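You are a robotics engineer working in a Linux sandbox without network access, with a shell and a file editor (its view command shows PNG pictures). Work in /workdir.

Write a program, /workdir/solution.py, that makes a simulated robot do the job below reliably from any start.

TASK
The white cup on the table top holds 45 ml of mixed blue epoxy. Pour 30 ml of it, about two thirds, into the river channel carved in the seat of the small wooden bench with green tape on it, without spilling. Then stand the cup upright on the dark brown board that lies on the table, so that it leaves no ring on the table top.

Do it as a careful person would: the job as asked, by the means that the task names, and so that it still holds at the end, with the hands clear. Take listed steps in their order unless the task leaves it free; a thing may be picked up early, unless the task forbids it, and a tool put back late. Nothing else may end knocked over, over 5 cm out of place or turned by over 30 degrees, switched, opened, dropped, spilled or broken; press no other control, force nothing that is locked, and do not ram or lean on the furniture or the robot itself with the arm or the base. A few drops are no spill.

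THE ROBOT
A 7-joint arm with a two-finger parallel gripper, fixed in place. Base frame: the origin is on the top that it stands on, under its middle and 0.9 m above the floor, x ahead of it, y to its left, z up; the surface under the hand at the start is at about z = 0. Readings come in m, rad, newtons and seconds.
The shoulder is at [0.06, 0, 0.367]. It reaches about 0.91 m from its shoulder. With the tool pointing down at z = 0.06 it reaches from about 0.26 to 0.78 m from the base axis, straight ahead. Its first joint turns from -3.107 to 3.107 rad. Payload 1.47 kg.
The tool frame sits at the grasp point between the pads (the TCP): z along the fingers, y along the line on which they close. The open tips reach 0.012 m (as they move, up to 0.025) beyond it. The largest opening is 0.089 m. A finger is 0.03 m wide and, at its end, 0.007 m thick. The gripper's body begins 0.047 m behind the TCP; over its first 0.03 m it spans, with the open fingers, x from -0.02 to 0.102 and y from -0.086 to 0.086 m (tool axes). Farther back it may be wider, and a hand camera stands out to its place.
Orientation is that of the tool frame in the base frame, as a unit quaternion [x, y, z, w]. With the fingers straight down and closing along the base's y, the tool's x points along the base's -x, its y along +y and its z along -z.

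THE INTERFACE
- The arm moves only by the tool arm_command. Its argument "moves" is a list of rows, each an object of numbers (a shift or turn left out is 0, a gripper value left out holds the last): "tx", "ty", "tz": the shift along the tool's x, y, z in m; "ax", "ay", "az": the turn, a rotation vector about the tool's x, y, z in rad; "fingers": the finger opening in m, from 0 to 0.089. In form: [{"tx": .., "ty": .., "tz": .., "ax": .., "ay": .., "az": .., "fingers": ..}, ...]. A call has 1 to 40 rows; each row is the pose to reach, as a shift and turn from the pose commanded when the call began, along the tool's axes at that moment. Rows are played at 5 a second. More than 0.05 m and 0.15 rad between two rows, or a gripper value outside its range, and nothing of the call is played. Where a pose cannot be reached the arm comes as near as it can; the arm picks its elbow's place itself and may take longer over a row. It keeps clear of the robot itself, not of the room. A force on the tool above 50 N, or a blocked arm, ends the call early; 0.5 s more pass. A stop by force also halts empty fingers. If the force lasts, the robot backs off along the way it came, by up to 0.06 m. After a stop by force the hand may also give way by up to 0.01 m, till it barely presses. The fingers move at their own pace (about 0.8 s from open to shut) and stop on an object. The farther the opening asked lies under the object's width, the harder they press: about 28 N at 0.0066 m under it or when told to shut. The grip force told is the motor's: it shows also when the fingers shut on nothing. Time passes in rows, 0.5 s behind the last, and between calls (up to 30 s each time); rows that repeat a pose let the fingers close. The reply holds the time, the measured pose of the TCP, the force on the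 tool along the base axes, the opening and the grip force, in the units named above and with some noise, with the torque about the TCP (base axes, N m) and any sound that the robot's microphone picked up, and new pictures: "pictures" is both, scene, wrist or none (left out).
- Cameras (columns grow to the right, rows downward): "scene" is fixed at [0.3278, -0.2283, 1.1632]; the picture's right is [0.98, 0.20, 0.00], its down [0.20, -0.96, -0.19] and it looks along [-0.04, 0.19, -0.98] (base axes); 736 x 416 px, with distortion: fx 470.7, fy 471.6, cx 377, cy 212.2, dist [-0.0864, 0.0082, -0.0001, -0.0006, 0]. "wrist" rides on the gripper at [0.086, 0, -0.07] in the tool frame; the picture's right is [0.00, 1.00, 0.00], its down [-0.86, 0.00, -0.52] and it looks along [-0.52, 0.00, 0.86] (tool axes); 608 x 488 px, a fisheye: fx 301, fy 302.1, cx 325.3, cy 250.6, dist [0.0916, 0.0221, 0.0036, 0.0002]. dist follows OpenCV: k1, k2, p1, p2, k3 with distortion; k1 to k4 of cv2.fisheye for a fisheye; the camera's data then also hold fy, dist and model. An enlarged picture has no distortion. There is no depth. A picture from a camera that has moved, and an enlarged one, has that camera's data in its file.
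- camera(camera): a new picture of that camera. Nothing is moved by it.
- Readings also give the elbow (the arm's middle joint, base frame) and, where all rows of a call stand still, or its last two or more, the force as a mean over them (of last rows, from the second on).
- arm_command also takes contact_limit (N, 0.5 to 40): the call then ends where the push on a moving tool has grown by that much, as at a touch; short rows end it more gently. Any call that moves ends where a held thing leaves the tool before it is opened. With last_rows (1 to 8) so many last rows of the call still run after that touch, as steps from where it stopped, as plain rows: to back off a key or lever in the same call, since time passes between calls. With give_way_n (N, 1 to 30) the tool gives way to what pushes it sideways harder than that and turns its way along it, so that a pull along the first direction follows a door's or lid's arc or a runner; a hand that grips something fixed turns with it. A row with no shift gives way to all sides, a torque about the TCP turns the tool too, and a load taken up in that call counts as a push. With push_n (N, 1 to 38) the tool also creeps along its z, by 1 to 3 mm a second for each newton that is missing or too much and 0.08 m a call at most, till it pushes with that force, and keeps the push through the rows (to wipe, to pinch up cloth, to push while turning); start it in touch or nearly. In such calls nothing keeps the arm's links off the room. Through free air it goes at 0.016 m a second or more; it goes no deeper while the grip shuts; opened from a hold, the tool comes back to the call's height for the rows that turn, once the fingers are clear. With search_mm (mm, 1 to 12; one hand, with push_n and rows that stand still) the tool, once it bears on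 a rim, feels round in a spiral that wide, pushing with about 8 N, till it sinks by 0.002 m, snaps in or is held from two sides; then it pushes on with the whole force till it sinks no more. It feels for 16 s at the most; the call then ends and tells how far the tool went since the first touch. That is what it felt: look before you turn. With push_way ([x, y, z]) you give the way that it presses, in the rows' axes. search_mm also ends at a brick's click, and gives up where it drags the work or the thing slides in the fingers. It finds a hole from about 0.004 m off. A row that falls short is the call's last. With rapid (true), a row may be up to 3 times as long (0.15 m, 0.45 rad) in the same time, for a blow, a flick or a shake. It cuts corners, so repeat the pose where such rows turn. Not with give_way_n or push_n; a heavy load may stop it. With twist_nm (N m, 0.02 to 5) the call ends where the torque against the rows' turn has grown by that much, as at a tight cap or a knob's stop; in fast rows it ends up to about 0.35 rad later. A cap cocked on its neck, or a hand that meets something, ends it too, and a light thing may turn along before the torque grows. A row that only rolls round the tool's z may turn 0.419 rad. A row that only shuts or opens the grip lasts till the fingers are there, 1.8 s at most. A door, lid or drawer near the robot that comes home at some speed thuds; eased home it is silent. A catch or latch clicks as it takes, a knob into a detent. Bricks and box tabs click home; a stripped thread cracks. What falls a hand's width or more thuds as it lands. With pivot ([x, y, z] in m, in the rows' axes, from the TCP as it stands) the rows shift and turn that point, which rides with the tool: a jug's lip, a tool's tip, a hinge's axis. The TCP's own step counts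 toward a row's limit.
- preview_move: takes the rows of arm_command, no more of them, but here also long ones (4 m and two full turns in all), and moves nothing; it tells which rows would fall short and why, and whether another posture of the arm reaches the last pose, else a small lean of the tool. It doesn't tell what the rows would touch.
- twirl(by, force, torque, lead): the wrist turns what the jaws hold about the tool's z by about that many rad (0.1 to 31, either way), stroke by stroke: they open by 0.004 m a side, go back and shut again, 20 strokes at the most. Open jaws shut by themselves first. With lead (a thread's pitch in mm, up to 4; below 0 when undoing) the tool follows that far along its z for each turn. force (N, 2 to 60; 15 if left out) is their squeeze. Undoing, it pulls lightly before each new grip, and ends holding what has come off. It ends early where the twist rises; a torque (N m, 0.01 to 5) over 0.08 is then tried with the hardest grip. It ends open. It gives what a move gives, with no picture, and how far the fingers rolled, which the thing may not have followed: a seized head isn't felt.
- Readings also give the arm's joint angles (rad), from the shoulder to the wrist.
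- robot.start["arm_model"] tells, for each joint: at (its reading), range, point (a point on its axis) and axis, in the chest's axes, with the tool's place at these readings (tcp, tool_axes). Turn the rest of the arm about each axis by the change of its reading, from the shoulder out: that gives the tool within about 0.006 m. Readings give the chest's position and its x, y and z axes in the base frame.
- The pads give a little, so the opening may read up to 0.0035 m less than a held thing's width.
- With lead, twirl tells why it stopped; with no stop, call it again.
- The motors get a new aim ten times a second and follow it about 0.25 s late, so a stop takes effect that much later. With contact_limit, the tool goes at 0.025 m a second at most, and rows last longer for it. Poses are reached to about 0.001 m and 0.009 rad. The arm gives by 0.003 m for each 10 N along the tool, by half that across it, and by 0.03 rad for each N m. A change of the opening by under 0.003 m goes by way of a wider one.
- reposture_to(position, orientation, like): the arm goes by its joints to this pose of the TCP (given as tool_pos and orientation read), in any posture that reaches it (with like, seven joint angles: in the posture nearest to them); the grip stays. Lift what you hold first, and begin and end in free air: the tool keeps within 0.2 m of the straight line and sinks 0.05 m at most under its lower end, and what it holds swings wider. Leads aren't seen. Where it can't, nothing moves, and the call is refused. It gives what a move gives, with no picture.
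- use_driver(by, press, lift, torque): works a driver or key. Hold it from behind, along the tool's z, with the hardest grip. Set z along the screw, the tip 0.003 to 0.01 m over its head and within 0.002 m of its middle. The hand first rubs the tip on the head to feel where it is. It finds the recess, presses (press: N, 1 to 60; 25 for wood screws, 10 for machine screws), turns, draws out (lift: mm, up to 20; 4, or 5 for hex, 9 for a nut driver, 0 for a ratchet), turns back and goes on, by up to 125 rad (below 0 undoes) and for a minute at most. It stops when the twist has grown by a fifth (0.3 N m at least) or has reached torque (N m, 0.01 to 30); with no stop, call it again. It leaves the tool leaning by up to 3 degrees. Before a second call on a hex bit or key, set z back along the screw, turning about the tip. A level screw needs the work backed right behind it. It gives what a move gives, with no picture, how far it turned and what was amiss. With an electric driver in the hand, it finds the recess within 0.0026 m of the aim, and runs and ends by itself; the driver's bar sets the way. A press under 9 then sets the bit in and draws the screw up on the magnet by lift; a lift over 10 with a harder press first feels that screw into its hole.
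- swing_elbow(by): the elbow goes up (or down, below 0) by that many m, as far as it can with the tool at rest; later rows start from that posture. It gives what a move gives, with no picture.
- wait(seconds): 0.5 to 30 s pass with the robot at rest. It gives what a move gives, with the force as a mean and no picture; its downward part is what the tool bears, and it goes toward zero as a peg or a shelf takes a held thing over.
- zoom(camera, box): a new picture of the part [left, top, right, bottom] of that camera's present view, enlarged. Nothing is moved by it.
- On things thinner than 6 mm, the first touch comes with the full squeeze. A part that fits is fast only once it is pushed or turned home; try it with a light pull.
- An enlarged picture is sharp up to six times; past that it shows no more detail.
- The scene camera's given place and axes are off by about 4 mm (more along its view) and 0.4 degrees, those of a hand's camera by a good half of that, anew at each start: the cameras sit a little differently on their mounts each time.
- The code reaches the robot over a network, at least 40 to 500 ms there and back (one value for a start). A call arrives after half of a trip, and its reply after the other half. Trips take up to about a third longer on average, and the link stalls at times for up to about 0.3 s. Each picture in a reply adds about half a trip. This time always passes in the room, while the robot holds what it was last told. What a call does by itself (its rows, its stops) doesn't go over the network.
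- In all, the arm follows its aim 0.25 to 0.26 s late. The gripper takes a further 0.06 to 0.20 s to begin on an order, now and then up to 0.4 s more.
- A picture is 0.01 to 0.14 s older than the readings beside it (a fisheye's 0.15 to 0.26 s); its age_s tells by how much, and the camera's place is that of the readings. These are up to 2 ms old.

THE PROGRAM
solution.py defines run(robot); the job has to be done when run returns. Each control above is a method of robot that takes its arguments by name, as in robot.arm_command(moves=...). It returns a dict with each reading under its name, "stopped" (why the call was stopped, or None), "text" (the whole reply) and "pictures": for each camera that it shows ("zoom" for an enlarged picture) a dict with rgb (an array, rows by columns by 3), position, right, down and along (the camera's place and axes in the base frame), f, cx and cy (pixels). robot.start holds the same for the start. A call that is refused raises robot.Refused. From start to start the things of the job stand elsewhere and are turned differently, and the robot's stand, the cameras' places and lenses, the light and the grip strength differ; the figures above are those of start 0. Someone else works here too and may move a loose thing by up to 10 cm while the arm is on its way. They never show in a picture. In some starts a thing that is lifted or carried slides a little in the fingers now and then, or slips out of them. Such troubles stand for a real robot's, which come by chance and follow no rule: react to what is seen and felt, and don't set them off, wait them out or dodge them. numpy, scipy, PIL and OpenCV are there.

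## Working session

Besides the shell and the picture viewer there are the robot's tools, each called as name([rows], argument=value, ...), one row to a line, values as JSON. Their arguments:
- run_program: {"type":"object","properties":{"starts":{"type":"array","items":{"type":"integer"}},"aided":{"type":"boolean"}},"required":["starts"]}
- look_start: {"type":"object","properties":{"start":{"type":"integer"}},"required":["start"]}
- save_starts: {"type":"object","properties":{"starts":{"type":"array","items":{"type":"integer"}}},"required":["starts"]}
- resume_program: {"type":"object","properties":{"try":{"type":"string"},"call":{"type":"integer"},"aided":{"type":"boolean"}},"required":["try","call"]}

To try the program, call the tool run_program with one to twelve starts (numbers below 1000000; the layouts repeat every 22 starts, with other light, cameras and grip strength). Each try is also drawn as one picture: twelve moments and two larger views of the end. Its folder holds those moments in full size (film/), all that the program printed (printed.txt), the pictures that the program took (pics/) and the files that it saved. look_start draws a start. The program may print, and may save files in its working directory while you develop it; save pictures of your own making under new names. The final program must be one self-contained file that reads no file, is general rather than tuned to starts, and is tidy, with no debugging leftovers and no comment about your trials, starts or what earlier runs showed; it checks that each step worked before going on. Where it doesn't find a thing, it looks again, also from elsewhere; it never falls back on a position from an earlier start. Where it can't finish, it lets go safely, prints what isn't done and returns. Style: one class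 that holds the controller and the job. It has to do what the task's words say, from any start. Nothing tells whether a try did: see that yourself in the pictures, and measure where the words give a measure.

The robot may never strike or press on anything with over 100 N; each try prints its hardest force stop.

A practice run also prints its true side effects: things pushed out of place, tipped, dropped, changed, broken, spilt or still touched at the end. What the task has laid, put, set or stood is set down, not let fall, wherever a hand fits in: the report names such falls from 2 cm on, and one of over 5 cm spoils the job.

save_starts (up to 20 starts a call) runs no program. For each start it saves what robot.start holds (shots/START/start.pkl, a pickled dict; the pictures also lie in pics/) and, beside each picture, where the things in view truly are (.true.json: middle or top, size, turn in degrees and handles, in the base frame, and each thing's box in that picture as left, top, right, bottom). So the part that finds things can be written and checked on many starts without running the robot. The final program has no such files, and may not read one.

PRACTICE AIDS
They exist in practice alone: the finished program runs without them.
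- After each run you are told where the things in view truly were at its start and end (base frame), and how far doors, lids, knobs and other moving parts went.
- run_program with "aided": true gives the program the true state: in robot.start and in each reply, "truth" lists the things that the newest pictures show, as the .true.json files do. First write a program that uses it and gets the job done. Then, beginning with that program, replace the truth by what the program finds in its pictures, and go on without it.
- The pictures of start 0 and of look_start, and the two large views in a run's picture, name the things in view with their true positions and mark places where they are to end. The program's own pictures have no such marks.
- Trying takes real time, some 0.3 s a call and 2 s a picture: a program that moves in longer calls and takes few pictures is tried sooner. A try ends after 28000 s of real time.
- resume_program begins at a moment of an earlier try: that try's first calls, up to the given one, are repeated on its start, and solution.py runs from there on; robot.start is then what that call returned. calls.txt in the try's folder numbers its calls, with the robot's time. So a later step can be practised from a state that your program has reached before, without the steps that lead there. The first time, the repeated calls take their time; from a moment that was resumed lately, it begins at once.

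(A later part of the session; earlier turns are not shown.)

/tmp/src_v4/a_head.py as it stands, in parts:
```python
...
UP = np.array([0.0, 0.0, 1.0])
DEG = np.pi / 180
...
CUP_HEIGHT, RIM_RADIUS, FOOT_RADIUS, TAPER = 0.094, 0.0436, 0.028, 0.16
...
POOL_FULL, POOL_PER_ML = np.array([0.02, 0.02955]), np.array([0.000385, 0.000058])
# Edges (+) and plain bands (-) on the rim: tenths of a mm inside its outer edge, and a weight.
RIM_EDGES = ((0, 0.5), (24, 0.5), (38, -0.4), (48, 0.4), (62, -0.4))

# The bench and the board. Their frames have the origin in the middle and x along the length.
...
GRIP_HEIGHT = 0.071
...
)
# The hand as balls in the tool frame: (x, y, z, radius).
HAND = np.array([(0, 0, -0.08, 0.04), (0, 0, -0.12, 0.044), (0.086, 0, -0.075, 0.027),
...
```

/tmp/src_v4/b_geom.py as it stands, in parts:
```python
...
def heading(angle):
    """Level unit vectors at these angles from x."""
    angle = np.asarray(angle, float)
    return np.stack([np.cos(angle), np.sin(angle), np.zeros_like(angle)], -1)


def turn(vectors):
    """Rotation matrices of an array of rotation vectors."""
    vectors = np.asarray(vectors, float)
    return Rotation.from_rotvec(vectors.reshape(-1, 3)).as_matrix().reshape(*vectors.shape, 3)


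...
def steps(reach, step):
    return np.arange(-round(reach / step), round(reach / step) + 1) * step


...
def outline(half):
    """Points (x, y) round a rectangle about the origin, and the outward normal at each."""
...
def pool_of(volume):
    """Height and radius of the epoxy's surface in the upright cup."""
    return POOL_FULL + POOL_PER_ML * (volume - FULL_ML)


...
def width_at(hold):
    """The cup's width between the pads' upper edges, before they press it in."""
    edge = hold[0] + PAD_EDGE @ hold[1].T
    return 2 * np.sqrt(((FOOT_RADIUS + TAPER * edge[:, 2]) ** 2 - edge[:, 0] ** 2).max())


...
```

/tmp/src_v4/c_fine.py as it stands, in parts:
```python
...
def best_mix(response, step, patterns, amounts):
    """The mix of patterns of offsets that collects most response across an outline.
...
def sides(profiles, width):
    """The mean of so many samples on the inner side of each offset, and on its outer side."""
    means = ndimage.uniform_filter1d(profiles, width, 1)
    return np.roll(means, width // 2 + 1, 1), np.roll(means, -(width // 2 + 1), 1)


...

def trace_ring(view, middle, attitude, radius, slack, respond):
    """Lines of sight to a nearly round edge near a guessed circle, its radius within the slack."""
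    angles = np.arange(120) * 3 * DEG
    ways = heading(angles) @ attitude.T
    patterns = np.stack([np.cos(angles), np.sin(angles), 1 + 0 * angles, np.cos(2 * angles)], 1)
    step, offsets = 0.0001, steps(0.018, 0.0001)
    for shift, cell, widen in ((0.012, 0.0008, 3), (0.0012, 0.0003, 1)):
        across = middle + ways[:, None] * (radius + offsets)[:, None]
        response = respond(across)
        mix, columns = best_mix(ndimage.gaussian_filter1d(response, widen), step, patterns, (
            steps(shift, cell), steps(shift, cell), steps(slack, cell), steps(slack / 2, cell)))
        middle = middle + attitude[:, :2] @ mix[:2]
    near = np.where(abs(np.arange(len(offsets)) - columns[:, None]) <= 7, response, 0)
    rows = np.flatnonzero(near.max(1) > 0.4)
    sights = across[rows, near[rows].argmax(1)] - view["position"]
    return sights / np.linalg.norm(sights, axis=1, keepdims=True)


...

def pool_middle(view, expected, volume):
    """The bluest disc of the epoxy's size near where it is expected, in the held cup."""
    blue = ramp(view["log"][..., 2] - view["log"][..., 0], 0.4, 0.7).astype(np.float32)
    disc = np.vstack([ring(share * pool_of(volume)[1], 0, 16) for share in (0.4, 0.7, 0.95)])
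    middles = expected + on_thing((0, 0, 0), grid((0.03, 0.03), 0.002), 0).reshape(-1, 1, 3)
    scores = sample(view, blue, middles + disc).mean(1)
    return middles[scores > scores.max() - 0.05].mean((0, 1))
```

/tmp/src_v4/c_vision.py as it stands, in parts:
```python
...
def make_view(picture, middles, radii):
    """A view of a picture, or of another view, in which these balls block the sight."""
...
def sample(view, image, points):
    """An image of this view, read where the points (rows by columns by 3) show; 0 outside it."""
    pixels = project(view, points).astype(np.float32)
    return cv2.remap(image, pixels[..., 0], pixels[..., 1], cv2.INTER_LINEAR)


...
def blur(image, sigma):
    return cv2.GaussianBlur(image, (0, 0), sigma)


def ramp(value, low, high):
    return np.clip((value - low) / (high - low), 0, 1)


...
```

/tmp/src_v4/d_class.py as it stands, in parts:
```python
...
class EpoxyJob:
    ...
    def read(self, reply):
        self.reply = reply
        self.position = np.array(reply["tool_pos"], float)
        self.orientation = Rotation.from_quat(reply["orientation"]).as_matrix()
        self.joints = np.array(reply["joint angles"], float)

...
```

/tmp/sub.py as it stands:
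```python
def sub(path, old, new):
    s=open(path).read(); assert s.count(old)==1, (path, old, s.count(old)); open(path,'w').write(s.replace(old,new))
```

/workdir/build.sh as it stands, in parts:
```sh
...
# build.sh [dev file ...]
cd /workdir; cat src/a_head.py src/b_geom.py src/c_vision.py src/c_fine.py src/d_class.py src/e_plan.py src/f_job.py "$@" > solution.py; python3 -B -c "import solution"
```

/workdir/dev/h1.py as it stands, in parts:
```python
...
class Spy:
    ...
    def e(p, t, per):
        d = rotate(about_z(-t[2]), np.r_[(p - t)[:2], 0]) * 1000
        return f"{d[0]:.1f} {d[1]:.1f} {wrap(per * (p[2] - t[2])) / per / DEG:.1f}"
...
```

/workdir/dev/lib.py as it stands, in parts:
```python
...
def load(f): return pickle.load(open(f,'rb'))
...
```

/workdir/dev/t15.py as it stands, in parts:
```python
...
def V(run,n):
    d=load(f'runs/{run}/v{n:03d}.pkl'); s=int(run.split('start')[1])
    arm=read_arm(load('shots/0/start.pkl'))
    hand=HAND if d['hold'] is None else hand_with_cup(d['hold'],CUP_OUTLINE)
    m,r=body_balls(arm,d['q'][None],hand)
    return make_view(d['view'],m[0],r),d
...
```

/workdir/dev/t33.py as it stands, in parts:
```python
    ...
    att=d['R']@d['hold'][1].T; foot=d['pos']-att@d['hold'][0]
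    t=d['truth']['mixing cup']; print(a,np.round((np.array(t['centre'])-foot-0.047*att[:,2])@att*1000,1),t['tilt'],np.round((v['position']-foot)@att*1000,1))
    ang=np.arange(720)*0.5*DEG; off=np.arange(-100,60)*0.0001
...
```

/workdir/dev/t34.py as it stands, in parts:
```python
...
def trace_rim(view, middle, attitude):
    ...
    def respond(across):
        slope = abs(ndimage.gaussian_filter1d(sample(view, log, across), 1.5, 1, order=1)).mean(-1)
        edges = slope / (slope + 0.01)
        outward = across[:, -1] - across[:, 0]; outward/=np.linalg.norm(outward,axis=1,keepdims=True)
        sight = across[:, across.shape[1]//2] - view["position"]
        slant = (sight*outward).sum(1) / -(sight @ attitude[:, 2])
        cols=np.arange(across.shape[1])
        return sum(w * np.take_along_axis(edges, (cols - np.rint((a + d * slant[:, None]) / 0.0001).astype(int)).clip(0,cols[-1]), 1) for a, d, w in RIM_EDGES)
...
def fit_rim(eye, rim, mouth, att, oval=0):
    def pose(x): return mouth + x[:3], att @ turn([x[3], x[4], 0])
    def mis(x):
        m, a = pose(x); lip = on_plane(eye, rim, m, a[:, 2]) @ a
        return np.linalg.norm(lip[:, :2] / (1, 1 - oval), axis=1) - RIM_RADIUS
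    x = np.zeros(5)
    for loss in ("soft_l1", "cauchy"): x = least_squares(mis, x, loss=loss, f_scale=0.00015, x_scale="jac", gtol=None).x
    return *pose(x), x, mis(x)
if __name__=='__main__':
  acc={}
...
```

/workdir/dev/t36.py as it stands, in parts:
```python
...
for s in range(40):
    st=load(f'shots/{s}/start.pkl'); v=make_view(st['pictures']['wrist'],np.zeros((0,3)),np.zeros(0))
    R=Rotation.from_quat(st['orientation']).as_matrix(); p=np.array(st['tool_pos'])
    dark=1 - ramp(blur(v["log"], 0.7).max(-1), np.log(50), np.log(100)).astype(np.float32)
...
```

View /workdir/out/a.png

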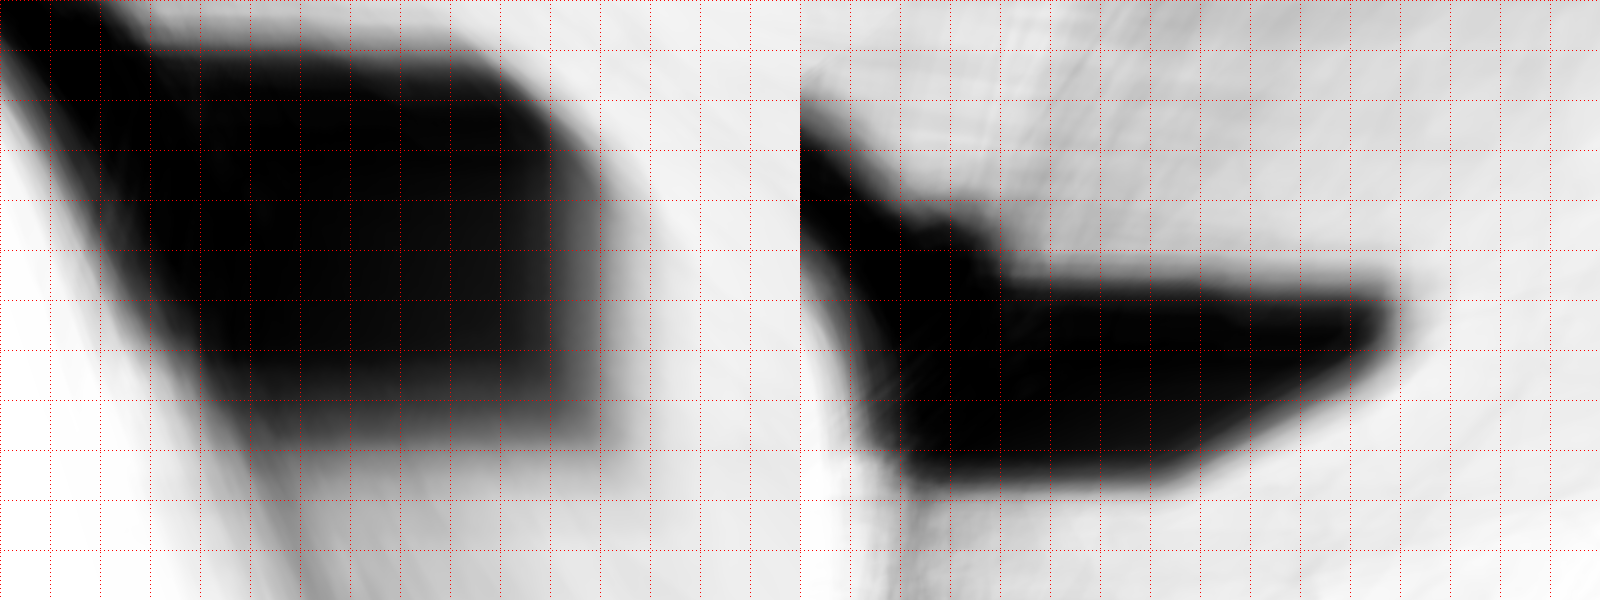

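```bash
cd /workdir; cat > dev/t37.py <<'EOF'
exec(open('dev/t34.py').read().split("if __name__")[0])
FINGER_EDGE = np.array([(0.015, 0.053, -0.02), (0.015, 0.0522, 0.01), (0.015, 0.0455, 0.0105), (-0.014, 0.0444, 0.0105), (-0.014, 0.0444, -0.02)])
def edge_points(view, position, orientation):
    share=np.linspace(0.1,0.9,9)[:,None,None]
    P=[];N=[]
    for side in (1,-1):
        corners = position + FINGER_EDGE*(1,side,1) @ orientation.T
        runs=np.diff(corners,axis=0)
        p=corners[:-1]+share*runs
        n=side*np.cross(p-view['position'],runs); n/=np.linalg.norm(n,axis=-1,keepdims=True)
        P.append(p.reshape(-1,3)); N.append(n.reshape(-1,3))
    return np.vstack(P),np.vstack(N)
def camera_shift(view, position, orientation):
    light = blur(view["log"], 0.7).max(-1)
    points,outward=edge_points(view,position,orientation)
    step=0.0001; shift=np.zeros(3)
    for reach,cell in ((0.011,0.001),(0.0016,0.0002)):
        across=(points-shift)[:,None]+outward[:,None]*steps(0.016,step)[:,None]
        inner,outer=sides(sample(view,light,across),9)
        paler=(outer-inner).clip(0)
        response=paler/(paler+0.7)*(1-ramp(inner,np.log(60),np.log(110)))
        mix,cols=best_mix(ndimage.gaussian_filter1d(response,0.7*cell/step),step,-outward,[steps(reach,cell)]*3)
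        shift=shift+mix
    rows=np.arange(len(points))
    near=np.where(abs(np.arange(response.shape[1])-cols[:,None])<=12,response,0)
    return response[rows,cols].mean(), shift@orientation, np.where(near.max(1)>0.4,(near.argmax(1)-cols)*0.1,np.nan)
if __name__=='__main__':
    S=[];Rs=[]
    for s in range(40):
        st=load(f'shots/{s}/start.pkl'); v=make_view(st['pictures']['wrist'],np.zeros((0,3)),np.zeros(0))
        R=Rotation.from_quat(st['orientation']).as_matrix(); p=np.array(st['tool_pos'])
        sc,sh,res=camera_shift(v,p,R); S.append(sh); Rs.append(res); print(s,round(sc,2),np.round(sh*1000,1),end=' | ')
    print(); print(np.mean(S,0)*1000,np.std(S,0)*1000); print(np.round(np.nanmedian(Rs,0).reshape(2,9,4).transpose(0,2,1),1))
    for r in sorted(glob.glob('runs/02[45]_*')):
        r=r[5:]; o=''
        for n in (2,5,7):
            v,d=V(r,n); v['position']=d['pos']+d['R']@(0.086,0,-0.07)
            sc,sh,_=camera_shift(v,d['pos'],d['R']); o+=f' {sc:.2f} {np.round(sh*1000,1)}'
        v,d=V(r,12); v['position']=d['pos']+d['R']@((0.086,0,-0.07)+sh)
        att=d['R']@d['hold'][1].T; foot=d['pos']-att@d['hold'][0]
        rim=trace_rim(v,foot+CUP_HEIGHT*att[:,2],att)
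        m,a,x,mis=fit_rim(v['position'],rim,foot+CUP_HEIGHT*att[:,2],att)
        print(r,o,'rim err',np.round((m-d['truth']['mixing cup']['centre']-0.047*UP)@att*1000,1))
EOF
python3 dev/t37.py; cat shots/6/pics/000_wrist.json | head -c 600
```

```text
0 0.54 [ 2.2  0.6 -1.6] | 1 0.41 [0.8 0.2 2.8] | 2 0.56 [ 0.4  3.8 -1.4] | 3 0.35 [ 2.2  0.4 -4.2] | 4 0.49 [ 2.6  3.4 -2.6] | 5 0.48 [-2.6  3.6  3.6] | 6 0.46 [ 3.8  0.  -7. ] | 7 0.48 [ 2.8 -0.2 -0.2] | 8 0.49 [0.  1.6 2. ] | 9 0.43 [ 0.   0.  -0.6] | 10 0.46 [ 0.2 -0.4 -0.8] | 11 0.52 [-0.4 -3.  -0.6] | 12 0.45 [0.  0.8 0.8] | 13 0.27 [ 3.6 -3.8 -8.4] | 14 0.36 [1.6 2.  0.6] | 15 0.47 [-2.2 -2.4  4. ] | 16 0.47 [-0.4  0.4  2. ] | 17 0.45 [1.4 1.4 0.6] | 18 0.49 [-2.6  1.6 -2.2] | 19 0.42 [-1.  -0.6 -1.2] | 20 0.45 [0.8 1.6 2.6] | 21 0.49 [ 0.6  1.  -1.6] | 22 0.38 [-0.6  1.8  2.4] | 23 0.34 [ 0.  -1.2 -1. ] | 24 0.48 [1.  3.8 0. ] | 25 0.47 [ 1. -1.  0.] | 26 0.51 [1.4 0.4 2.8] | 27 0.45 [ 2.   1.  -0.6] | 28 0.37 [ 1.8  3.  -1.2] | 29 0.4 [ 2.2 -1.2  0.6] | 30 0.47 [0.4 1.2 5.4] | 31 0.45 [0.2 2.2 0.8] | 32 0.55 [-0.4 -0.8 -3.2] | 33 0.45 [-2.2  3.  -0.6] | 34 0.45 [0.2 2.4 0.6] | 35 0.37 [ 2.8  1.2 -2.6] | 36 0.49 [ 1.6 -0.2 -0.4] | 37 0.45 [ 3.  -2.  -1.8] | 38 0.48 [ 3.6  1.4 -1.6] | 39 0.42 [ 3.6 -5.2 -1.4] | 
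[ 0.8851  0.5448 -0.38  ] [1.6834 2.0045 2.6366]
[[[ 0.3  0.3  0.4  0.4 -0.3 -0.3 -0.2 -0.2 -0.1]
  [ 0.2  0.2  0.2  0.2  0.1  0.1  0.   0.  -0.2]
  [ 0.6  0.5  0.4  0.3  0.2  0.1  0.  -0.2 -0.3]
  [-0.2 -0.2 -0.1 -0.1 -0.1 -0.1 -0.  -0.  -0.1]]

 [[ 0.2  0.2  0.3  0.3 -0.2 -0.3 -0.2 -0.2 -0.1]
  [ 0.   0.2  0.2  0.1  0.1  0.1  0.   0.  -0.2]
  [ 0.6  0.5  0.4  0.3  0.2  0.1  0.  -0.1 -0.2]
  [-0.1 -0.1 -0.1 -0.2 -0.1 -0.1 -0.   0.   0. ]]]
024_start0  0.55 [ 1.4 -0.4 -1.6] 0.49 [ 1.4 -0.6 -1.8] 0.55 [ 1.7 -0.3 -1.9] rim err [-1.  -0.2  1.1]
024_start10  0.46 [-1.   0.4 -1. ] 0.41 [-1.1  0.3 -1. ] 0.39 [-1.   0.3 -0.8] rim err [-0.5 -0.1  0.6]
024_start12  0.45 [-1.   1.4  0.8] 0.43 [-0.6  1.7  0.7] 0.52 [-0.9  1.5  0.6] rim err [-1.1  0.1  0.9]
024_start14  0.34 [0.  2.6 1.4] 0.49 [0.3 2.1 1.1] 0.37 [0.6 2.2 1.3] rim err [-0.8 -0.4  0.9]
024_start20  0.45 [-0.4  2.6  2.2] 0.44 [-0.4  2.2  2.4] 0.43 [-0.3  2.   2.6] rim err [-0.7  0.1  0.5]
024_start6  0.45 [ 3.8 -0.2 -7.2] 0.43 [ 3.5  0.1 -7.4] 0.46 [ 3.7 -0.1 -7.5] rim err [-1.3  0.4  0.9]
024_start8  0.49 [0.2 1.8 2. ] 0.53 [0.3 1.7 1.7] 0.50 [0.3 1.6 1.9] rim err [-0.8 -0.4  0.9]
025_start0  0.55 [ 1.4 -0.4 -1.6] 0.49 [ 1.5 -0.5 -2. ] 0.55 [ 1.6 -0.4 -1.7] rim err [-0.5  0.   0.8]
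025_start10  0.46 [-1.   0.4 -1. ] 0.42 [-1.2  0.3 -1.3] 0.40 [-1.   0.3 -0.8] rim err [-0.7  0.2  0.5]
025_start12  0.45 [-1.   1.4  0.8] 0.43 [-0.8  1.3  0.8] 0.52 [-0.8  1.3  0.8] rim err [-1.   0.1  0.8]
025_start14  0.34 [0.  2.6 1.4] 0.49 [0.7 2.3 0.8] 0.37 [0.4 2.  1.3] rim err [-0.9 -0.3  0.6]
025_start20  0.45 [-0.4  2.6  2.2] 0.45 [-0.4  2.2  2.4] 0.44 [-0.2  2.4  2.3] rim err [-0.9 -0.4  0.7]
025_start6  0.45 [ 3.8 -0.2 -7.2] 0.42 [ 3.4 -0.1 -7.7] 0.45 [ 3.7 -0.2 -7.5] rim err [-0.8 -0.   0.7]
025_start8  0.49 [0.2 1.8 2. ] 0.53 [0.5 1.5 1.6] 0.50 [0.5 1.4 1.7] rim err [-1.  -0.1  1.1]
{"position": [0.3303, 0.3017, 0.5251], "right": [-0.0005, 1.0, 0.0013], "down": [0.8555, -0.0002, 0.5178], "along": [0.5178, 0.0014, -0.8555], "f": 301.0, "cx": 325.3, "cy": 250.6, "fy": 302.1, "dist": [0.0916, 0.0221, 0.0036, 0.0002], "model": "fisheye", "age_s": 0.192}
```

```bash
cd /workdir; python3 - <<'EOF'
exec(open('/tmp/sub.py').read())
sub('src/a_head.py','''# Edges (+) and plain bands (-) on the rim: tenths of a mm inside its outer edge, and a weight.
RIM_EDGES = ((0, 0.5), (24, 0.5), (38, -0.4), (48, 0.4), (62, -0.4))
''','''# Edges (+) and plain bands (-) of the lip: how far inside and below its outer edge, and a weight.
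RIM_EDGES = ((0, 0, 0.5), (0.00154, 0.0015, 0.5), (0.00225, 0.00235, -0.4), (0.00296, 0.0032, 0.4),
             (0.0044, 0.0032, -0.4))
''')
sub('src/a_head.py','''# The hand as balls in the tool frame''','''# The outline of an open finger as the hand's camera sees it, in the tool frame.
FINGER_EDGE = np.array([(0.0144, 0.053, -0.019), (0.0144, 0.0521, 0.011), (0.0144, 0.0452, 0.0118),
                        (-0.0146, 0.0444, 0.0113), (-0.0146, 0.0444, -0.019)])
# The hand as balls in the tool frame''')
s=open('src/c_fine.py').read()
a=s.index('def trace_ring('); b=s.index('def pool_middle(')
new='''def camera_error(view, position, orientation):
    """A score, and how far the hand's camera is off its given place by the open fingers' outline."""
    points, normals = [], []
    for side in (-1, 1):
        corners = position + FINGER_EDGE * (1, side, 1) @ orientation.T
        for begin, end in zip(corners, corners[1:]):
            points.append(np.linspace(begin, end, 11)[1:-1])
            normals.append(side * np.cross(points[-1] - view["position"], end - begin))
    points, normals = np.vstack(points), unit(np.vstack(normals))
    light, step, error = blur(view["log"], 0.7).max(-1), 0.0001, np.zeros(3)
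    for reach, cell in ((0.012, 0.001), (0.0016, 0.0002)):
        across = (points - error)[:, None] + normals[:, None] * steps(0.018, step)[:, None]
        inner, outer = sides(sample(view, light, across), 9)
        paler = (outer - inner).clip(0)
        response = paler / (paler + 0.7) * (1 - ramp(inner, np.log(60), np.log(110)))
        mix, columns = best_mix(ndimage.gaussian_filter1d(response, 0.7 * cell / step), step,
                                -normals, [steps(reach, cell)] * 3)
        error = error + mix
    return response[np.arange(len(points)), columns].mean(), error @ orientation


def trace_ring(view, middle, attitude, radius, reach, slack, respond):
    """Lines of sight to a nearly round edge: within reach of a guessed middle, and slack of a radius."""
    angles = np.arange(120) * 3 * DEG
    ways = heading(angles) @ attitude.T
    patterns = np.stack([np.cos(angles), np.sin(angles), 1 + 0 * angles, np.cos(2 * angles)], 1)
    step = 0.0001
    offsets = steps(min(reach + 1.5 * slack + 0.01, 0.9 * radius), step)
    for shift, cell, widen in ((reach, 0.0008, 3), (0.0012, 0.0003, 1)):
        across = middle + ways[:, None] * (radius + offsets)[:, None]
        response = respond(across)
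        mix, columns = best_mix(ndimage.gaussian_filter1d(response, widen), step, patterns, (
            steps(shift, cell), steps(shift, cell), steps(slack, cell), steps(slack / 2, cell)))
        middle = middle + attitude[:, :2] @ mix[:2]
    near = np.where(abs(np.arange(len(offsets)) - columns[:, None]) <= 7, response, 0)
    rows = np.flatnonzero(near.max(1) > 0.4)
    return unit(across[rows, near[rows].argmax(1)] - view["position"])


def trace_pool(view, middle, attitude, radius, reach, slack):
    """Lines of sight to the edge of the epoxy, where blue gives way to the paler wall."""
    log = blur(view["log"], 0.7)

    def respond(across):
        red, _, blue = np.moveaxis(sample(view, log, across), -1, 0)
        rise = ndimage.gaussian_filter1d(ndimage.grey_opening(red, (1, 15)), 1.2, order=1).clip(0)
        blueness = ndimage.maximum_filter1d(blue - red, 13)
        return (rise / (rise + 0.05) * ramp(np.roll(blueness, 8, 1), 0.4, 0.6)
                * (1 - ramp(np.roll(blueness, -11, 1), 0.5, 0.7)))

    return trace_ring(view, middle, attitude, radius, reach, slack, respond)


def trace_rim(view, middle, attitude, reach, slack):
    """Lines of sight to the rim's outer edge, known by the edges of the lip just inside it."""
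    log = blur(view["log"], 0.8)

    def respond(across):
        slope = abs(ndimage.gaussian_filter1d(sample(view, log, across), 1.5, 1, order=1)).mean(-1)
        edges, columns = slope / (slope + 0.01), np.arange(across.shape[1])
        outward, sights = across[:, 1] - across[:, 0], across - view["position"]
        step = np.linalg.norm(outward[0])
        slant = (sights * outward[:, None] / step).sum(-1) / -(sights @ attitude[:, 2])
        return sum(weight * np.take_along_axis(
            edges, np.rint(columns - (inset + depth * slant) / step).astype(int).clip(0, columns[-1]), 1)
            for inset, depth, weight in RIM_EDGES)

    return trace_ring(view, middle, attitude, RIM_RADIUS, reach, slack, respond)


def on_plane(eye, sights, point, normal):
    """Where lines of sight meet a plane, from that point of it."""
    return eye - point + sights * ((point - eye) @ normal / (sights @ normal))[:, None]


def settle(misfit, guess):
    """The values that make most misfits small, and the number of misfits that then are."""
    for loss in ("soft_l1", "cauchy"):
        guess = least_squares(misfit, guess, loss=loss, f_scale=0.00015, x_scale="jac", gtol=None).x
    return guess, (abs(misfit(guess)) < 0.0004).sum()


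def fit_rim(view, foot, attitude):
    """The cup's foot and attitude from its rim, near a guessed pose; and how many points fit."""
    mouth, count = foot + CUP_HEIGHT * attitude[:, 2], 0
    for reach, slack in ((0.016, 0.007), (0.002, 0.002)):
        sights = trace_rim(view, mouth, attitude, reach, slack)
        if len(sights) < 40:
            break

        def misfit(x):
            axis = attitude @ unit(np.r_[x[3:], 1])
            lip = on_plane(view["position"], sights, mouth + x[:3], axis)
            return np.linalg.norm(lip, axis=1) - RIM_RADIUS

        x, count = settle(misfit, np.zeros(5))
        mouth, attitude = mouth + x[:3], attitude @ turn(np.cross(UP, np.r_[x[3:], 1]))
    return mouth - CUP_HEIGHT * attitude[:, 2], attitude, count


'''
open('src/c_fine.py','w').write(s[:a]+new+s[b:])
sub('src/b_geom.py','def turn(vectors):','''def unit(vectors):
    return vectors / np.linalg.norm(vectors, axis=-1, keepdims=True)


def turn(vectors):''')
EOF
cat > dev/t38.py <<'EOF'
exec(open('dev/t15.py').read().split("def draw_board")[0])
CAM={}
def VC(r,n):
    if r not in CAM:
        best=[]
        for k in (2,5,7):
            if not os.path.exists(f'runs/{r}/v{k:03d}.pkl'): continue
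            v,d=V(r,k)
            if d['camera']!='wrist' or d['box'] is not None: continue
            v['position']=d['pos']+d['R']@(0.086,0,-0.07); best.append(camera_error(v,d['pos'],d['R']))
        CAM[r]=max(best,key=lambda b:b[0])[1]
    v,d=V(r,n); v['position']=d['pos']+d['R']@((0.086,0,-0.07)+CAM[r]); return v,d
def views(r):
    for f in sorted(glob.glob(f'runs/{r}/v*.pkl')):
        d=load(f)
        if d['hold'] is not None and d['camera']=='wrist' and d['box'] is None: yield int(f[-7:-4])
if __name__=='__main__':
  for r in sorted(glob.glob(f'runs/{sys.argv[1]}')):
    r=r[5:]
    for n in views(r):
        v,d=VC(r,n); att=d['R']@d['hold'][1].T; foot=d['pos']-att@d['hold'][0]; t=d['truth']['mixing cup']
        t0=time.time(); f,a,c=fit_rim(v,foot,att)
        rel=att.T@a[:,2]
        print(r,n,c,'err',np.round((f+0.047*a[:,2]-t['centre'])@att*1000,1),'tilt %.1f/%d'%(np.degrees(np.arccos(a[2,2])),t['tilt']),'rel',np.round(np.degrees(rel[:2]),1),'slide',np.round((f+GRIP_HEIGHT*a[:,2]-foot-GRIP_HEIGHT*att[:,2])@att*1000,1),f'{time.time()-t0:.1f}s')
EOF
python3 dev/t38.py '025_*'
```

```text
025_start0 12 115 err [ 0.7 -0.2 -0.1] tilt 0.6/0 rel [-0.4  0.2] slide [0.5 0.  0.2] 0.4s
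025_start0 15 111 err [ 2.6 -0.4 -2.1] tilt 2.5/0 rel [-2.3  0.1] slide [ 1.4 -0.4 -2.4] 0.4s
025_start0 19 112 err [ 1.7 -0.3 -1.5] tilt 2.5/2 rel [-2.5  0.2] slide [ 1.4 -0.4 -2.3] 0.4s
025_start0 22 108 err [ 1.2  0.8 -1.5] tilt 1.4/2 rel [ 0.2 -1.2] slide [ 2.3  0.2 -2.6] 0.4s
025_start0 25 88 err [ 1.6  0.9 -1.9] tilt 44.2/45 rel [-0.  -0.8] slide [ 2.2 -0.  -2.7] 0.4s
025_start0 28 108 err [ 1.3  0.1 -1.9] tilt 1.5/2 rel [ 0.4 -1.2] slide [ 2.1  0.1 -2.5] 0.4s
025_start0 31 109 err [ 1.4 -0.2 -1.7] tilt 0.7/2 rel [ 0.3 -0.6] slide [ 2.2 -0.1 -2.5] 0.4s
025_start0 34 112 err [ 1.3 -0.2 -1.9] tilt 2.8/5 rel [ 2.8 -0.4] slide [ 2.1 -0.2 -3.3] 0.5s
025_start0 38 104 err [ 0.9  0.5 -2. ] tilt 7.1/8 rel [ 7.3 -0.5] slide [ 4.3  0.2 -3.2] 0.4s
025_start0 41 80 err [ 1.2  0.8 -2.1] tilt 45.9/47 rel [ 6.9 -0.7] slide [ 4.   0.1 -3.5] 0.5s
025_start0 44 106 err [ 1.1 -0.  -1.3] tilt 7.5/9 rel [ 7.5 -0.6] slide [ 4.1  0.3 -3.3] 0.4s
025_start0 47 99 err [ 0.7 -0.1 -1.8] tilt 7.6/9 rel [ 7.6 -0.3] slide [ 4.2 -0.1 -3.2] 0.4s
025_start0 50 102 err [ 1.2  0.2 -1.5] tilt 7.5/9 rel [ 7.4 -0.6] slide [ 4.3  0.2 -3.1] 0.4s
025_start0 53 81 err [ 1.3  0.4 -1.4] tilt 46.0/47 rel [ 6.9 -0.7] slide [ 4.1  0.2 -3.4] 0.4s
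025_start0 56 104 err [ 0.8  0.2 -1.7] tilt 7.7/9 rel [ 7.6 -0.7] slide [ 4.   0.2 -3.2] 0.4s
025_start0 59 97 err [ 1.4 -0.6 -1.4] tilt 10.6/11 rel [10.4 -0.2] slide [ 7.5 -0.  -4. ] 0.4s
025_start10 12 97 err [ 0.  -0.1 -0.3] tilt 0.4/0 rel [-0.2  0.1] slide [-0.2 -0.1 -0.3] 0.4s
025_start10 15 102 err [ 1.6 -0.1 -2. ] tilt 2.2/0 rel [-2.3  0.2] slide [ 1.4 -0.1 -2.3] 0.4s
025_start10 19 101 err [ 1.8  0.1 -1.6] tilt 2.3/1 rel [-2.1 -0.7] slide [ 1.7 -0.1 -2.7] 0.4s
025_start10 22 113 err [ 3.   0.9 -1.8] tilt 2.8/1 rel [-2.5 -0.9] slide [ 1.4  0.1 -3. ] 0.4s
025_start10 25 111 err [ 1.7  0.5 -1.3] tilt 42.6/43 rel [-1.  -2.4] slide [ 2.9  0.4 -2.6] 0.4s
025_start10 28 112 err [ 1.8 -0.4 -1.9] tilt 3.4/3 rel [-0.8 -3.1] slide [ 2.9  0.2 -2.9] 0.4s
025_start10 31 106 err [ 2.4 -0.2 -2.5] tilt 2.7/4 rel [ 1.9 -1.8] slide [ 3.8  0.2 -3.1] 0.4s
025_start10 34 92 err [ 1.6  0.3 -2.6] tilt 7.2/9 rel [ 7.3 -1.1] slide [ 6.8  0.2 -4.1] 0.4s
025_start10 38 98 err [ 1.6 -0.6 -2.6] tilt 9.1/10 rel [ 9.1 -0.3] slide [11.8  0.2 -4.9] 0.4s
025_start10 41 93 err [ 1.2  0.4 -2.1] tilt 46.5/47 rel [ 9.1 -0.6] slide [11.9  0.3 -4.6] 0.4s
025_start10 44 95 err [ 1.5  0.4 -2.3] tilt 8.8/10 rel [ 9.1 -0.4] slide [11.9  0.3 -4.9] 0.4s
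025_start10 47 105 err [ 2.6  0.5 -2.1] tilt 9.1/10 rel [8.9 0.4] slide [12.7  0.6 -5.1] 0.4s
025_start10 50 60 err [-5.5  0.8  1.3] tilt 5.5/12 rel [ 5.5 -0.3] slide [ 9.1  0.5 -3. ] 0.4s
025_start10 53 55 err [-4.2  0.6  0.4] tilt 46.1/48 rel [5.4 0.1] slide [10.7  0.6 -4.2] 0.4s
025_start10 56 61 err [-2.4  0.2 -0.3] tilt 7.7/12 rel [ 7.8 -0.3] slide [13.5  0.4 -4.8] 0.4s
025_start10 59 80 err [ 1.5  0.5 -1.9] tilt 8.9/11 rel [9.  0.4] slide [17.7  0.3 -6.5] 0.4s
025_start12 12 103 err [-0.   0.4 -0.1] tilt 0.3/0 rel [-0.1 -0. ] slide [ 0.7  0.3 -0.2] 0.4s
025_start12 15 115 err [ 1.4  0.3 -1.8] tilt 2.2/0 rel [-2.1 -0.1] slide [ 2.4 -0.1 -2.1] 0.4s
025_start12 19 106 err [ 1.8  0.8 -1.8] tilt 2.0/0 rel [-2.2 -0.1] slide [ 1.9 -0.1 -2.3] 0.4s
025_start12 22 109 err [ 1.3 -0.3 -2.1] tilt 1.7/0 rel [-1.8 -0.5] slide [ 1.8 -0.1 -2.5] 0.4s
025_start12 25 108 err [ 1.  -0.2 -2.1] tilt 45.1/45 rel [-1.5 -0. ] slide [ 1.5 -0.2 -2.2] 0.4s
025_start12 28 109 err [ 1.3 -0.1 -2.7] tilt 2.1/0 rel [-1.9 -0.3] slide [ 1.9 -0.  -2.7] 0.4s
025_start12 31 112 err [ 1.   0.1 -2.1] tilt 2.0/4 rel [ 2.2 -0.1] slide [ 2.6 -0.2 -2.5] 0.4s
025_start12 34 114 err [ 1.5  0.  -1.7] tilt 2.0/4 rel [ 2.1 -0.1] slide [ 2.7 -0.1 -2.7] 0.4s
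025_start12 38 94 err [ 1.3  0.9 -2.2] tilt 5.6/7 rel [ 5.5 -0.4] slide [ 3.7  0.2 -3.7] 0.4s
025_start12 41 95 err [ 1.   0.2 -2.2] tilt 46.2/46 rel [9.5 1.2] slide [ 6.7 -0.3 -3.9] 0.4s
025_start12 44 84 err [ 1.1  0.7 -2.5] tilt 9.3/10 rel [9.3 1.1] slide [ 7.   0.2 -4.3] 0.4s
025_start12 47 108 err [ 0.7  0.6 -2.6] tilt 9.4/10 rel [9.4 0.8] slide [ 6.6 -0.  -4.1] 0.4s
025_start12 50 84 err [ 0.8  0.5 -3.1] tilt 9.5/10 rel [9.5 0.1] slide [12.3  0.2 -5.2] 0.4s
025_start12 53 100 err [ 1.7  0.3 -1.9] tilt 47.3/47 rel [9.6 0.3] slide [12.1 -0.1 -4.7] 0.4s
025_start12 56 82 err [ 1.2  0.4 -2.8] tilt 9.6/10 rel [9.6 0.2] slide [12.1  0.4 -5.2] 0.4s
025_start12 59 100 err [ 0.8  0.3 -1.5] tilt 10.5/11 rel [10.3 -0. ] slide [17.5  0.2 -5.5] 0.4s
025_start14 12 109 err [-0.3 -0.1 -0.2] tilt 0.9/0 rel [ 0.4 -0.7] slide [ 0.7 -0.1 -0.7] 0.4s
025_start14 15 112 err [ 1.9 -0.3 -2.1] tilt 2.1/0 rel [-2.2 -0.7] slide [ 2.7 -0.2 -2.9] 0.4s
025_start14 19 111 err [ 2.5  0.1 -2.5] tilt 2.1/0 rel [-2.3 -0.1] slide [ 2.9 -0.3 -2.8] 0.4s
025_start14 22 114 err [ 1.9 -0.5 -2.5] tilt 1.0/1 rel [-0.3 -1. ] slide [ 5.  -0.3 -3. ] 0.4s
025_start14 26 73 err [ 2.4 -0.4 -2.2] tilt 42.7/42 rel [ 1.9 -2.3] slide [ 6.9  0.6 -3. ] 0.4s
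025_start14 29 102 err [ 2.4 -0.1 -2.5] tilt 3.0/4 rel [ 1.4 -3.1] slide [ 7.1  0.4 -3.2] 0.4s
025_start14 32 94 err [ 2.3 -0.7 -2.6] tilt 3.1/4 rel [ 2.4 -2.5] slide [ 7.   0.3 -2.9] 0.4s
025_start14 35 83 err [ 3.3  0.4 -3.3] tilt 2.5/5 rel [ 1.9 -1.7] slide [ 7.8  1.  -3.9] 0.4s
025_start14 39 103 err [ 2.9 -0.  -2.1] tilt 3.4/5 rel [ 2.1 -2.8] slide [ 7.3  0.5 -3.3] 0.4s
025_start14 42 60 err [ 3.3 -0.3 -3.4] tilt 45.1/42 rel [ 2.7 -0.4] slide [ 7.9  1.4 -3.6] 0.4s
025_start14 45 101 err [ 2.8  0.3 -2.6] tilt 3.4/5 rel [ 2.  -2.6] slide [ 7.5  0.5 -3.3] 0.4s
025_start14 48 90 err [ 2.6 -0.3 -2.1] tilt 3.2/5 rel [ 2.2 -2. ] slide [ 7.   0.4 -3.2] 0.4s
025_start14 51 100 err [ 2.8  0.4 -2.5] tilt 3.3/5 rel [ 2.1 -2.5] slide [ 7.5  0.6 -3.2] 0.5s
025_start14 54 55 err [ 2.8  0.1 -2. ] tilt 44.8/43 rel [ 2.9 -0.9] slide [ 7.4  1.4 -3.1] 0.4s
025_start14 57 101 err [ 2.2 -0.3 -2.2] tilt 3.6/5 rel [ 2.  -2.8] slide [ 7.3  0.5 -3.3] 0.4s
025_start14 60 97 err [ 1.8  0.  -2.5] tilt 3.1/5 rel [ 2.5 -2.2] slide [ 7.   0.7 -3.3] 0.4s
025_start20 12 107 err [ 0.4  0.1 -0.6] tilt 0.5/0 rel [-0.4 -0.3] slide [ 0.7  1.5 -1.1] 0.4s
025_start20 15 110 err [ 2.8  0.5 -2.7] tilt 2.9/0 rel [-2.9 -0.1] slide [ 3.  -0.  -3.5] 0.4s
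025_start20 19 110 err [ 2.8 -0.5 -3. ] tilt 2.3/1 rel [-2.1 -0.4] slide [ 4.1 -0.1 -3.6] 0.4s
025_start20 22 108 err [ 2.4  0.2 -2.4] tilt 2.4/1 rel [-2.2 -0.8] slide [ 4.  -0.2 -3.5] 0.4s
025_start20 25 105 err [ 2.5 -0.1 -2.6] tilt 44.9/45 rel [-1.9 -0.4] slide [ 3.9 -0.3 -3.1] 0.4s
025_start20 28 104 err [ 3.1 -0.1 -3.2] tilt 2.2/1 rel [-2.2 -0.7] slide [ 4.  -0.2 -3.6] 0.4s
025_start20 31 112 err [ 2.8  0.4 -2. ] tilt 2.2/1 rel [-2.2 -0.3] slide [ 4.  -0.2 -3.6] 0.4s
025_start20 34 115 err [ 2.8  0.4 -3. ] tilt 2.1/1 rel [-2.  -0.3] slide [ 3.9 -0.1 -3.6] 0.4s
025_start20 38 101 err [ 2.1 -0.  -2.3] tilt 1.4/4 rel [ 1.3 -0.9] slide [ 4.5 -0.1 -4.2] 0.4s
025_start20 41 107 err [ 1.5 -0.2 -1.8] tilt 45.7/46 rel [ 1.7 -0.5] slide [ 4.5 -0.2 -3.7] 0.4s
025_start20 44 102 err [ 2.2 -0.3 -2.3] tilt 1.8/4 rel [ 1.4 -0.9] slide [ 4.5 -0.1 -4.2] 0.4s
025_start20 47 114 err [ 1.4  0.5 -1.8] tilt 1.4/3 rel [ 1.4 -0.3] slide [ 4.5  0.  -4.3] 0.4s
025_start20 50 92 err [ 1.8 -0.4 -2.5] tilt 4.7/7 rel [ 4.8 -0.4] slide [ 6.4 -0.  -4.5] 0.4s
025_start20 53 88 err [ 2.3  0.1 -2. ] tilt 46.8/47 rel [9.4 0.9] slide [10.7 -0.6 -4.5] 0.4s
025_start20 56 86 err [ 1.9  0.7 -1.8] tilt 9.3/10 rel [9.2 1.1] slide [10.7 -0.1 -4.8] 0.4s
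025_start20 59 106 err [ 1.5 -0.  -2.7] tilt 9.6/11 rel [9.3 1.5] slide [10.5 -0.2 -4.9] 0.4s
025_start6 12 104 err [0.1 0.  0. ] tilt 0.0/0 rel [-0.4  0.2] slide [ 0.7  0.4 -0.1] 0.4s
025_start6 15 105 err [ 1.4 -0.1 -1.4] tilt 1.5/0 rel [-1.8  0.2] slide [ 1.3  0.3 -1.7] 0.4s
025_start6 19 109 err [ 1.8  0.2 -1.5] tilt 2.5/1 rel [-2.4 -0. ] slide [ 1.6  0.3 -1.7] 0.4s
025_start6 22 111 err [ 1.2 -0.1 -2. ] tilt 1.7/3 rel [1.7 0.2] slide [ 2.4  0.3 -2.2] 0.4s
025_start6 25 117 err [ 1.7  0.1 -1.5] tilt 45.0/46 rel [1.6 0.2] slide [ 2.3  0.2 -2.2] 0.4s
025_start6 28 112 err [ 1.6 -0.5 -2.1] tilt 1.6/3 rel [1.8 0.1] slide [ 2.4  0.3 -2.2] 0.4s
025_start6 31 98 err [ 2.2  0.1 -2.5] tilt 9.2/10 rel [9.2 0.3] slide [ 6.6  0.2 -4.2] 0.4s
025_start6 34 94 err [ 1.1  0.3 -1.7] tilt 9.9/11 rel [9.5 0.4] slide [12.  -0.1 -4.7] 0.4s
025_start6 38 99 err [ 1.7 -0.1 -2.1] tilt 9.7/11 rel [9.5 0.1] slide [12.1 -0.1 -4.6] 0.5s
025_start6 41 84 err [ 1.6 -0.2 -1.6] tilt 47.7/48 rel [ 9.9 -0.1] slide [12.7 -0.2 -4.9] 0.5s
025_start6 44 95 err [ 1.5  0.2 -2.1] tilt 9.7/11 rel [9.4 0.2] slide [12.2 -0.1 -4.7] 0.5s
025_start6 47 100 err [ 1.2  0.2 -1.8] tilt 9.1/10 rel [9.5 0.2] slide [12.1  0.2 -4.8] 0.5s
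025_start6 50 44 err [-40.9  29.   46.7] tilt 9.5/19 rel [ 9.5 -1.2] slide [-9.2  7.  -5.4] 0.4s
025_start8 12 115 err [-0.7  0.1  0.1] tilt 0.9/0 rel [ 0.7 -0.3] slide [-1.7 -0.2 -0.4] 0.4s
025_start8 15 113 err [ 2.4  0.2 -2.1] tilt 2.1/0 rel [-2.2 -0.3] slide [ 0.5  0.2 -2.9] 0.4s
025_start8 19 103 err [ 2.2 -0.5 -1.7] tilt 2.5/0 rel [-2.4  0.2] slide [ 0.9  0.  -2.8] 0.4s
025_start8 22 105 err [ 2.5 -0.1 -2.8] tilt 2.6/0 rel [-2.6  0.3] slide [ 0.6  0.  -3. ] 0.4s
025_start8 25 113 err [ 1.8  0.3 -2.2] tilt 44.3/45 rel [-2.7  0.3] slide [ 0.5 -0.1 -2.9] 0.5s
025_start8 29 99 err [ 2.1  0.4 -2.6] tilt 1.5/1 rel [-1.2  0.6] slide [ 2.5  0.  -3. ] 0.4s
025_start8 32 115 err [ 2.   0.6 -2.9] tilt 1.2/1 rel [-1.3  0. ] slide [ 2.6  0.  -3. ] 0.4s
025_start8 35 114 err [ 2.1 -0.1 -2.4] tilt 1.0/1 rel [-1.   0.5] slide [ 2.4  0.1 -3. ] 0.4s
025_start8 39 99 err [ 2.2 -0.  -2.2] tilt 1.6/1 rel [-1.7  0.7] slide [ 2.8  0.2 -3.3] 0.4s
025_start8 42 114 err [ 2.1 -0.6 -2.5] tilt 43.8/44 rel [-1.3  0.7] slide [ 2.6 -0.2 -2.8] 0.4s
025_start8 45 99 err [ 2.1 -0.2 -2.5] tilt 1.7/1 rel [-1.7  0.7] slide [ 2.8  0.2 -3.3] 0.4s
025_start8 48 112 err [ 2.3  0.5 -2.4] tilt 1.2/1 rel [-1.5 -0.1] slide [ 2.8 -0.  -3.1] 0.4s
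025_start8 51 101 err [ 2.8 -0.2 -2.7] tilt 1.9/1 rel [-1.7  0.6] slide [ 2.9  0.3 -3.2] 0.4s
025_start8 54 112 err [ 1.4  0.3 -1.8] tilt 43.5/44 rel [-1.2  0.9] slide [ 2.5 -0.  -2.7] 0.4s
025_start8 57 102 err [ 2.5 -0.1 -2.4] tilt 1.6/1 rel [-1.7  0.6] slide [ 2.8  0.3 -3.2] 0.5s
025_start8 60 109 err [ 2.  -0.1 -1.6] tilt 1.2/1 rel [-1.3 -0.1] slide [ 2.6  0.  -2.9] 0.4s
```

```bash
cd /workdir; cat > dev/t39.py <<'EOF'
exec(open('dev/t38.py').read().split("if __name__")[0])
import re
def gapf(r,n):
    o=None
    for l in open(f'runs/{r}/log.txt'):
        w=l.split()
        if int(w[0])<=n: o=(float(w[4]),float(w[6]))
    return o
if __name__=='__main__':
  for r in sorted(glob.glob('runs/02[456]_*')):
    r=r[5:]
    if not os.path.exists(f'runs/{r}/v015.pkl') or load(f'runs/{r}/v015.pkl')['hold'] is None: continue
    v,d=VC(r,12); att=d['R']@d['hold'][1].T; foot=d['pos']-att@d['hold'][0]
    f,a,c=fit_rim(v,foot,att); m=f+CUP_HEIGHT*a[:,2]
    o=''
    for n in (12,15):
        v,d=VC(r,n); s=trace_rim(v,m,a,0.004,0.004); lip=on_plane(v['position'],s,m,a[:,2])@a
        x,c=settle(lambda x:(np.linalg.norm((lip[:,:2]-x[:2])/x[2:],axis=1)-1)*RIM_RADIUS,np.array([0,0,RIM_RADIUS,RIM_RADIUS]))
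        cv,_=VC(r,n+1); lv,rad=pool_of(45); pm=f+lv*a[:,2]
        s=trace_pool(cv,pm,a,rad,0.006,0.004); e=on_plane(cv['position'],s,pm,a[:,2])@a
        top=on_plane(cv['position'],s,m,a[:,2]); e=e[np.linalg.norm(top,axis=1)<RIM_RADIUS-0.004]
        y,c2=settle(lambda x:(np.linalg.norm((e[:,:2]-x[:2])/x[2:],axis=1)-1)*rad,np.array([0,0,rad,rad]))
        o+=f' | rim {np.round(x*1000,2)} {c} pool {np.round(y*1000,2)} {c2}/{len(e)}'
    g=gapf(r,15); h=((d['pos']-f)@a,a.T@d['R'])
    print(r,g,'sq %.1f'%((width_at(d['hold'])-g[0])*1000),o)
EOF
python3 dev/t39.py
```

```text
024_start0 (0.0745, 9.2) sq 4.3  | rim [-0.01 -0.01 43.6  43.6 ] 113 pool [ 0.21  0.4  29.94 29.91] 95/95 | rim [ 0.72  0.45 43.56 41.07] 113 pool [ 1.    0.81 29.89 28.11] 97/98
024_start10 (0.0746, 6.6) sq 4.2  | rim [ 0.01  0.01 43.57 43.64] 107 pool [ 0.35  0.16 29.92 29.84] 91/92 | rim [ 0.33 -0.58 43.58 41.36] 103 pool [ 0.76 -0.37 29.93 28.36] 92/92
024_start12 (0.0742, 6.4) sq 4.6  | rim [ 0.   -0.   43.61 43.61] 108 pool [ 0.32 -0.39 29.83 29.85] 99/100 | rim [ 0.81 -0.07 43.76 41.44] 115 pool [ 0.92 -0.45 29.9  28.29] 98/101
024_start14 (0.0739, 8.1) sq 4.9  | rim [-0.02 -0.02 43.62 43.6 ] 112 pool [ 0.9  -0.84 30.   29.86] 98/99 | rim [ 1.42  0.85 43.86 40.77] 106 pool [ 2.13  0.02 30.04 27.84] 107/108
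024_start20 (0.0749, 6.8) sq 3.9  | rim [-0.02  0.01 43.59 43.59] 111 pool [-0.05 -0.39 29.84 29.88] 86/105 | rim [ 1.82 -1.05 43.68 41.02] 103 pool [ 1.76 -1.49 29.96 28.  ] 93/120
024_start6 (0.0744, 6.4) sq 4.4  | rim [-0.01  0.   43.6  43.6 ] 106 pool [ 0.86 -0.27 29.97 29.85] 82/82 | rim [ 0.55 -0.61 43.72 41.26] 100 pool [ 1.48 -0.86 29.92 28.26] 84/84
024_start8 (0.0747, 8.7) sq 4.1  | rim [ 0.   -0.02 43.58 43.6 ] 112 pool [ 0.79 -0.93 29.98 29.87] 97/106 | rim [ 1.09  0.41 43.69 41.01] 106 pool [ 1.67 -0.49 30.01 27.99] 98/109
025_start0 (0.0769, 2.0) sq 1.9  | rim [ 0.02 -0.01 43.61 43.61] 117 pool [-0.23  0.3  29.84 29.85] 91/93 | rim [-0.29 -0.17 43.43 42.41] 113 pool [-0.01  0.22 29.85 29.11] 94/95
025_start10 (0.0766, 2.7) sq 2.2  | rim [ 0.03 -0.   43.61 43.6 ] 102 pool [ 0.56  0.4  29.93 29.85] 93/96 | rim [ 0.43 -0.02 43.67 42.5 ] 105 pool [ 0.96  0.38 29.95 29.09] 98/98
025_start12 (0.0768, 1.8) sq 2.0  | rim [-0.01  0.01 43.59 43.61] 108 pool [ 0.26 -0.35 29.84 29.86] 95/96 | rim [ 0.37 -0.39 43.66 42.58] 113 pool [ 0.57 -0.74 29.85 29.15] 93/96
025_start14 (0.0776, 3.1) sq 1.2  | rim [-0.02  0.01 43.57 43.63] 110 pool [ 0.7  -0.84 29.98 29.9 ] 97/98 | rim [ 0.93 -0.09 43.63 42.47] 108 pool [ 1.57 -1.04 29.99 29.04] 104/104
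025_start20 (0.0772, 2.5) sq 1.6  | rim [-0.01 -0.   43.59 43.6 ] 108 pool [-0.   -0.47 29.9  29.93] 94/105 | rim [ 0.99 -1.6  43.57 42.37] 109 pool [ 1.01 -1.74 29.86 28.69] 91/110
025_start6 (0.0768, 1.9) sq 2.0  | rim [-0.03 -0.01 43.62 43.6 ] 102 pool [-0.04 -0.47 29.97 29.9 ] 82/82 | rim [-0.17 -0.01 43.8  42.76] 98 pool [ 0.4  -0.27 29.92 29.24] 85/85
025_start8 (0.0774, 3.1) sq 1.4  | rim [-0.01 -0.   43.58 43.61] 112 pool [ 1.   -0.63 30.02 29.87] 93/111 | rim [ 0.64  0.15 43.77 42.31] 115 pool [ 1.47 -0.57 30.   28.92] 100/111
026_start0 (0.0773, 2.8) sq 2.0  | rim [ 0.01  0.   43.6  43.6 ] 107 pool [ 2.14 -0.54 29.96 29.84] 116/120 | rim [ 0.24 -0.05 43.7  42.33] 111 pool [ 2.37 -0.54 29.96 28.91] 118/120
```

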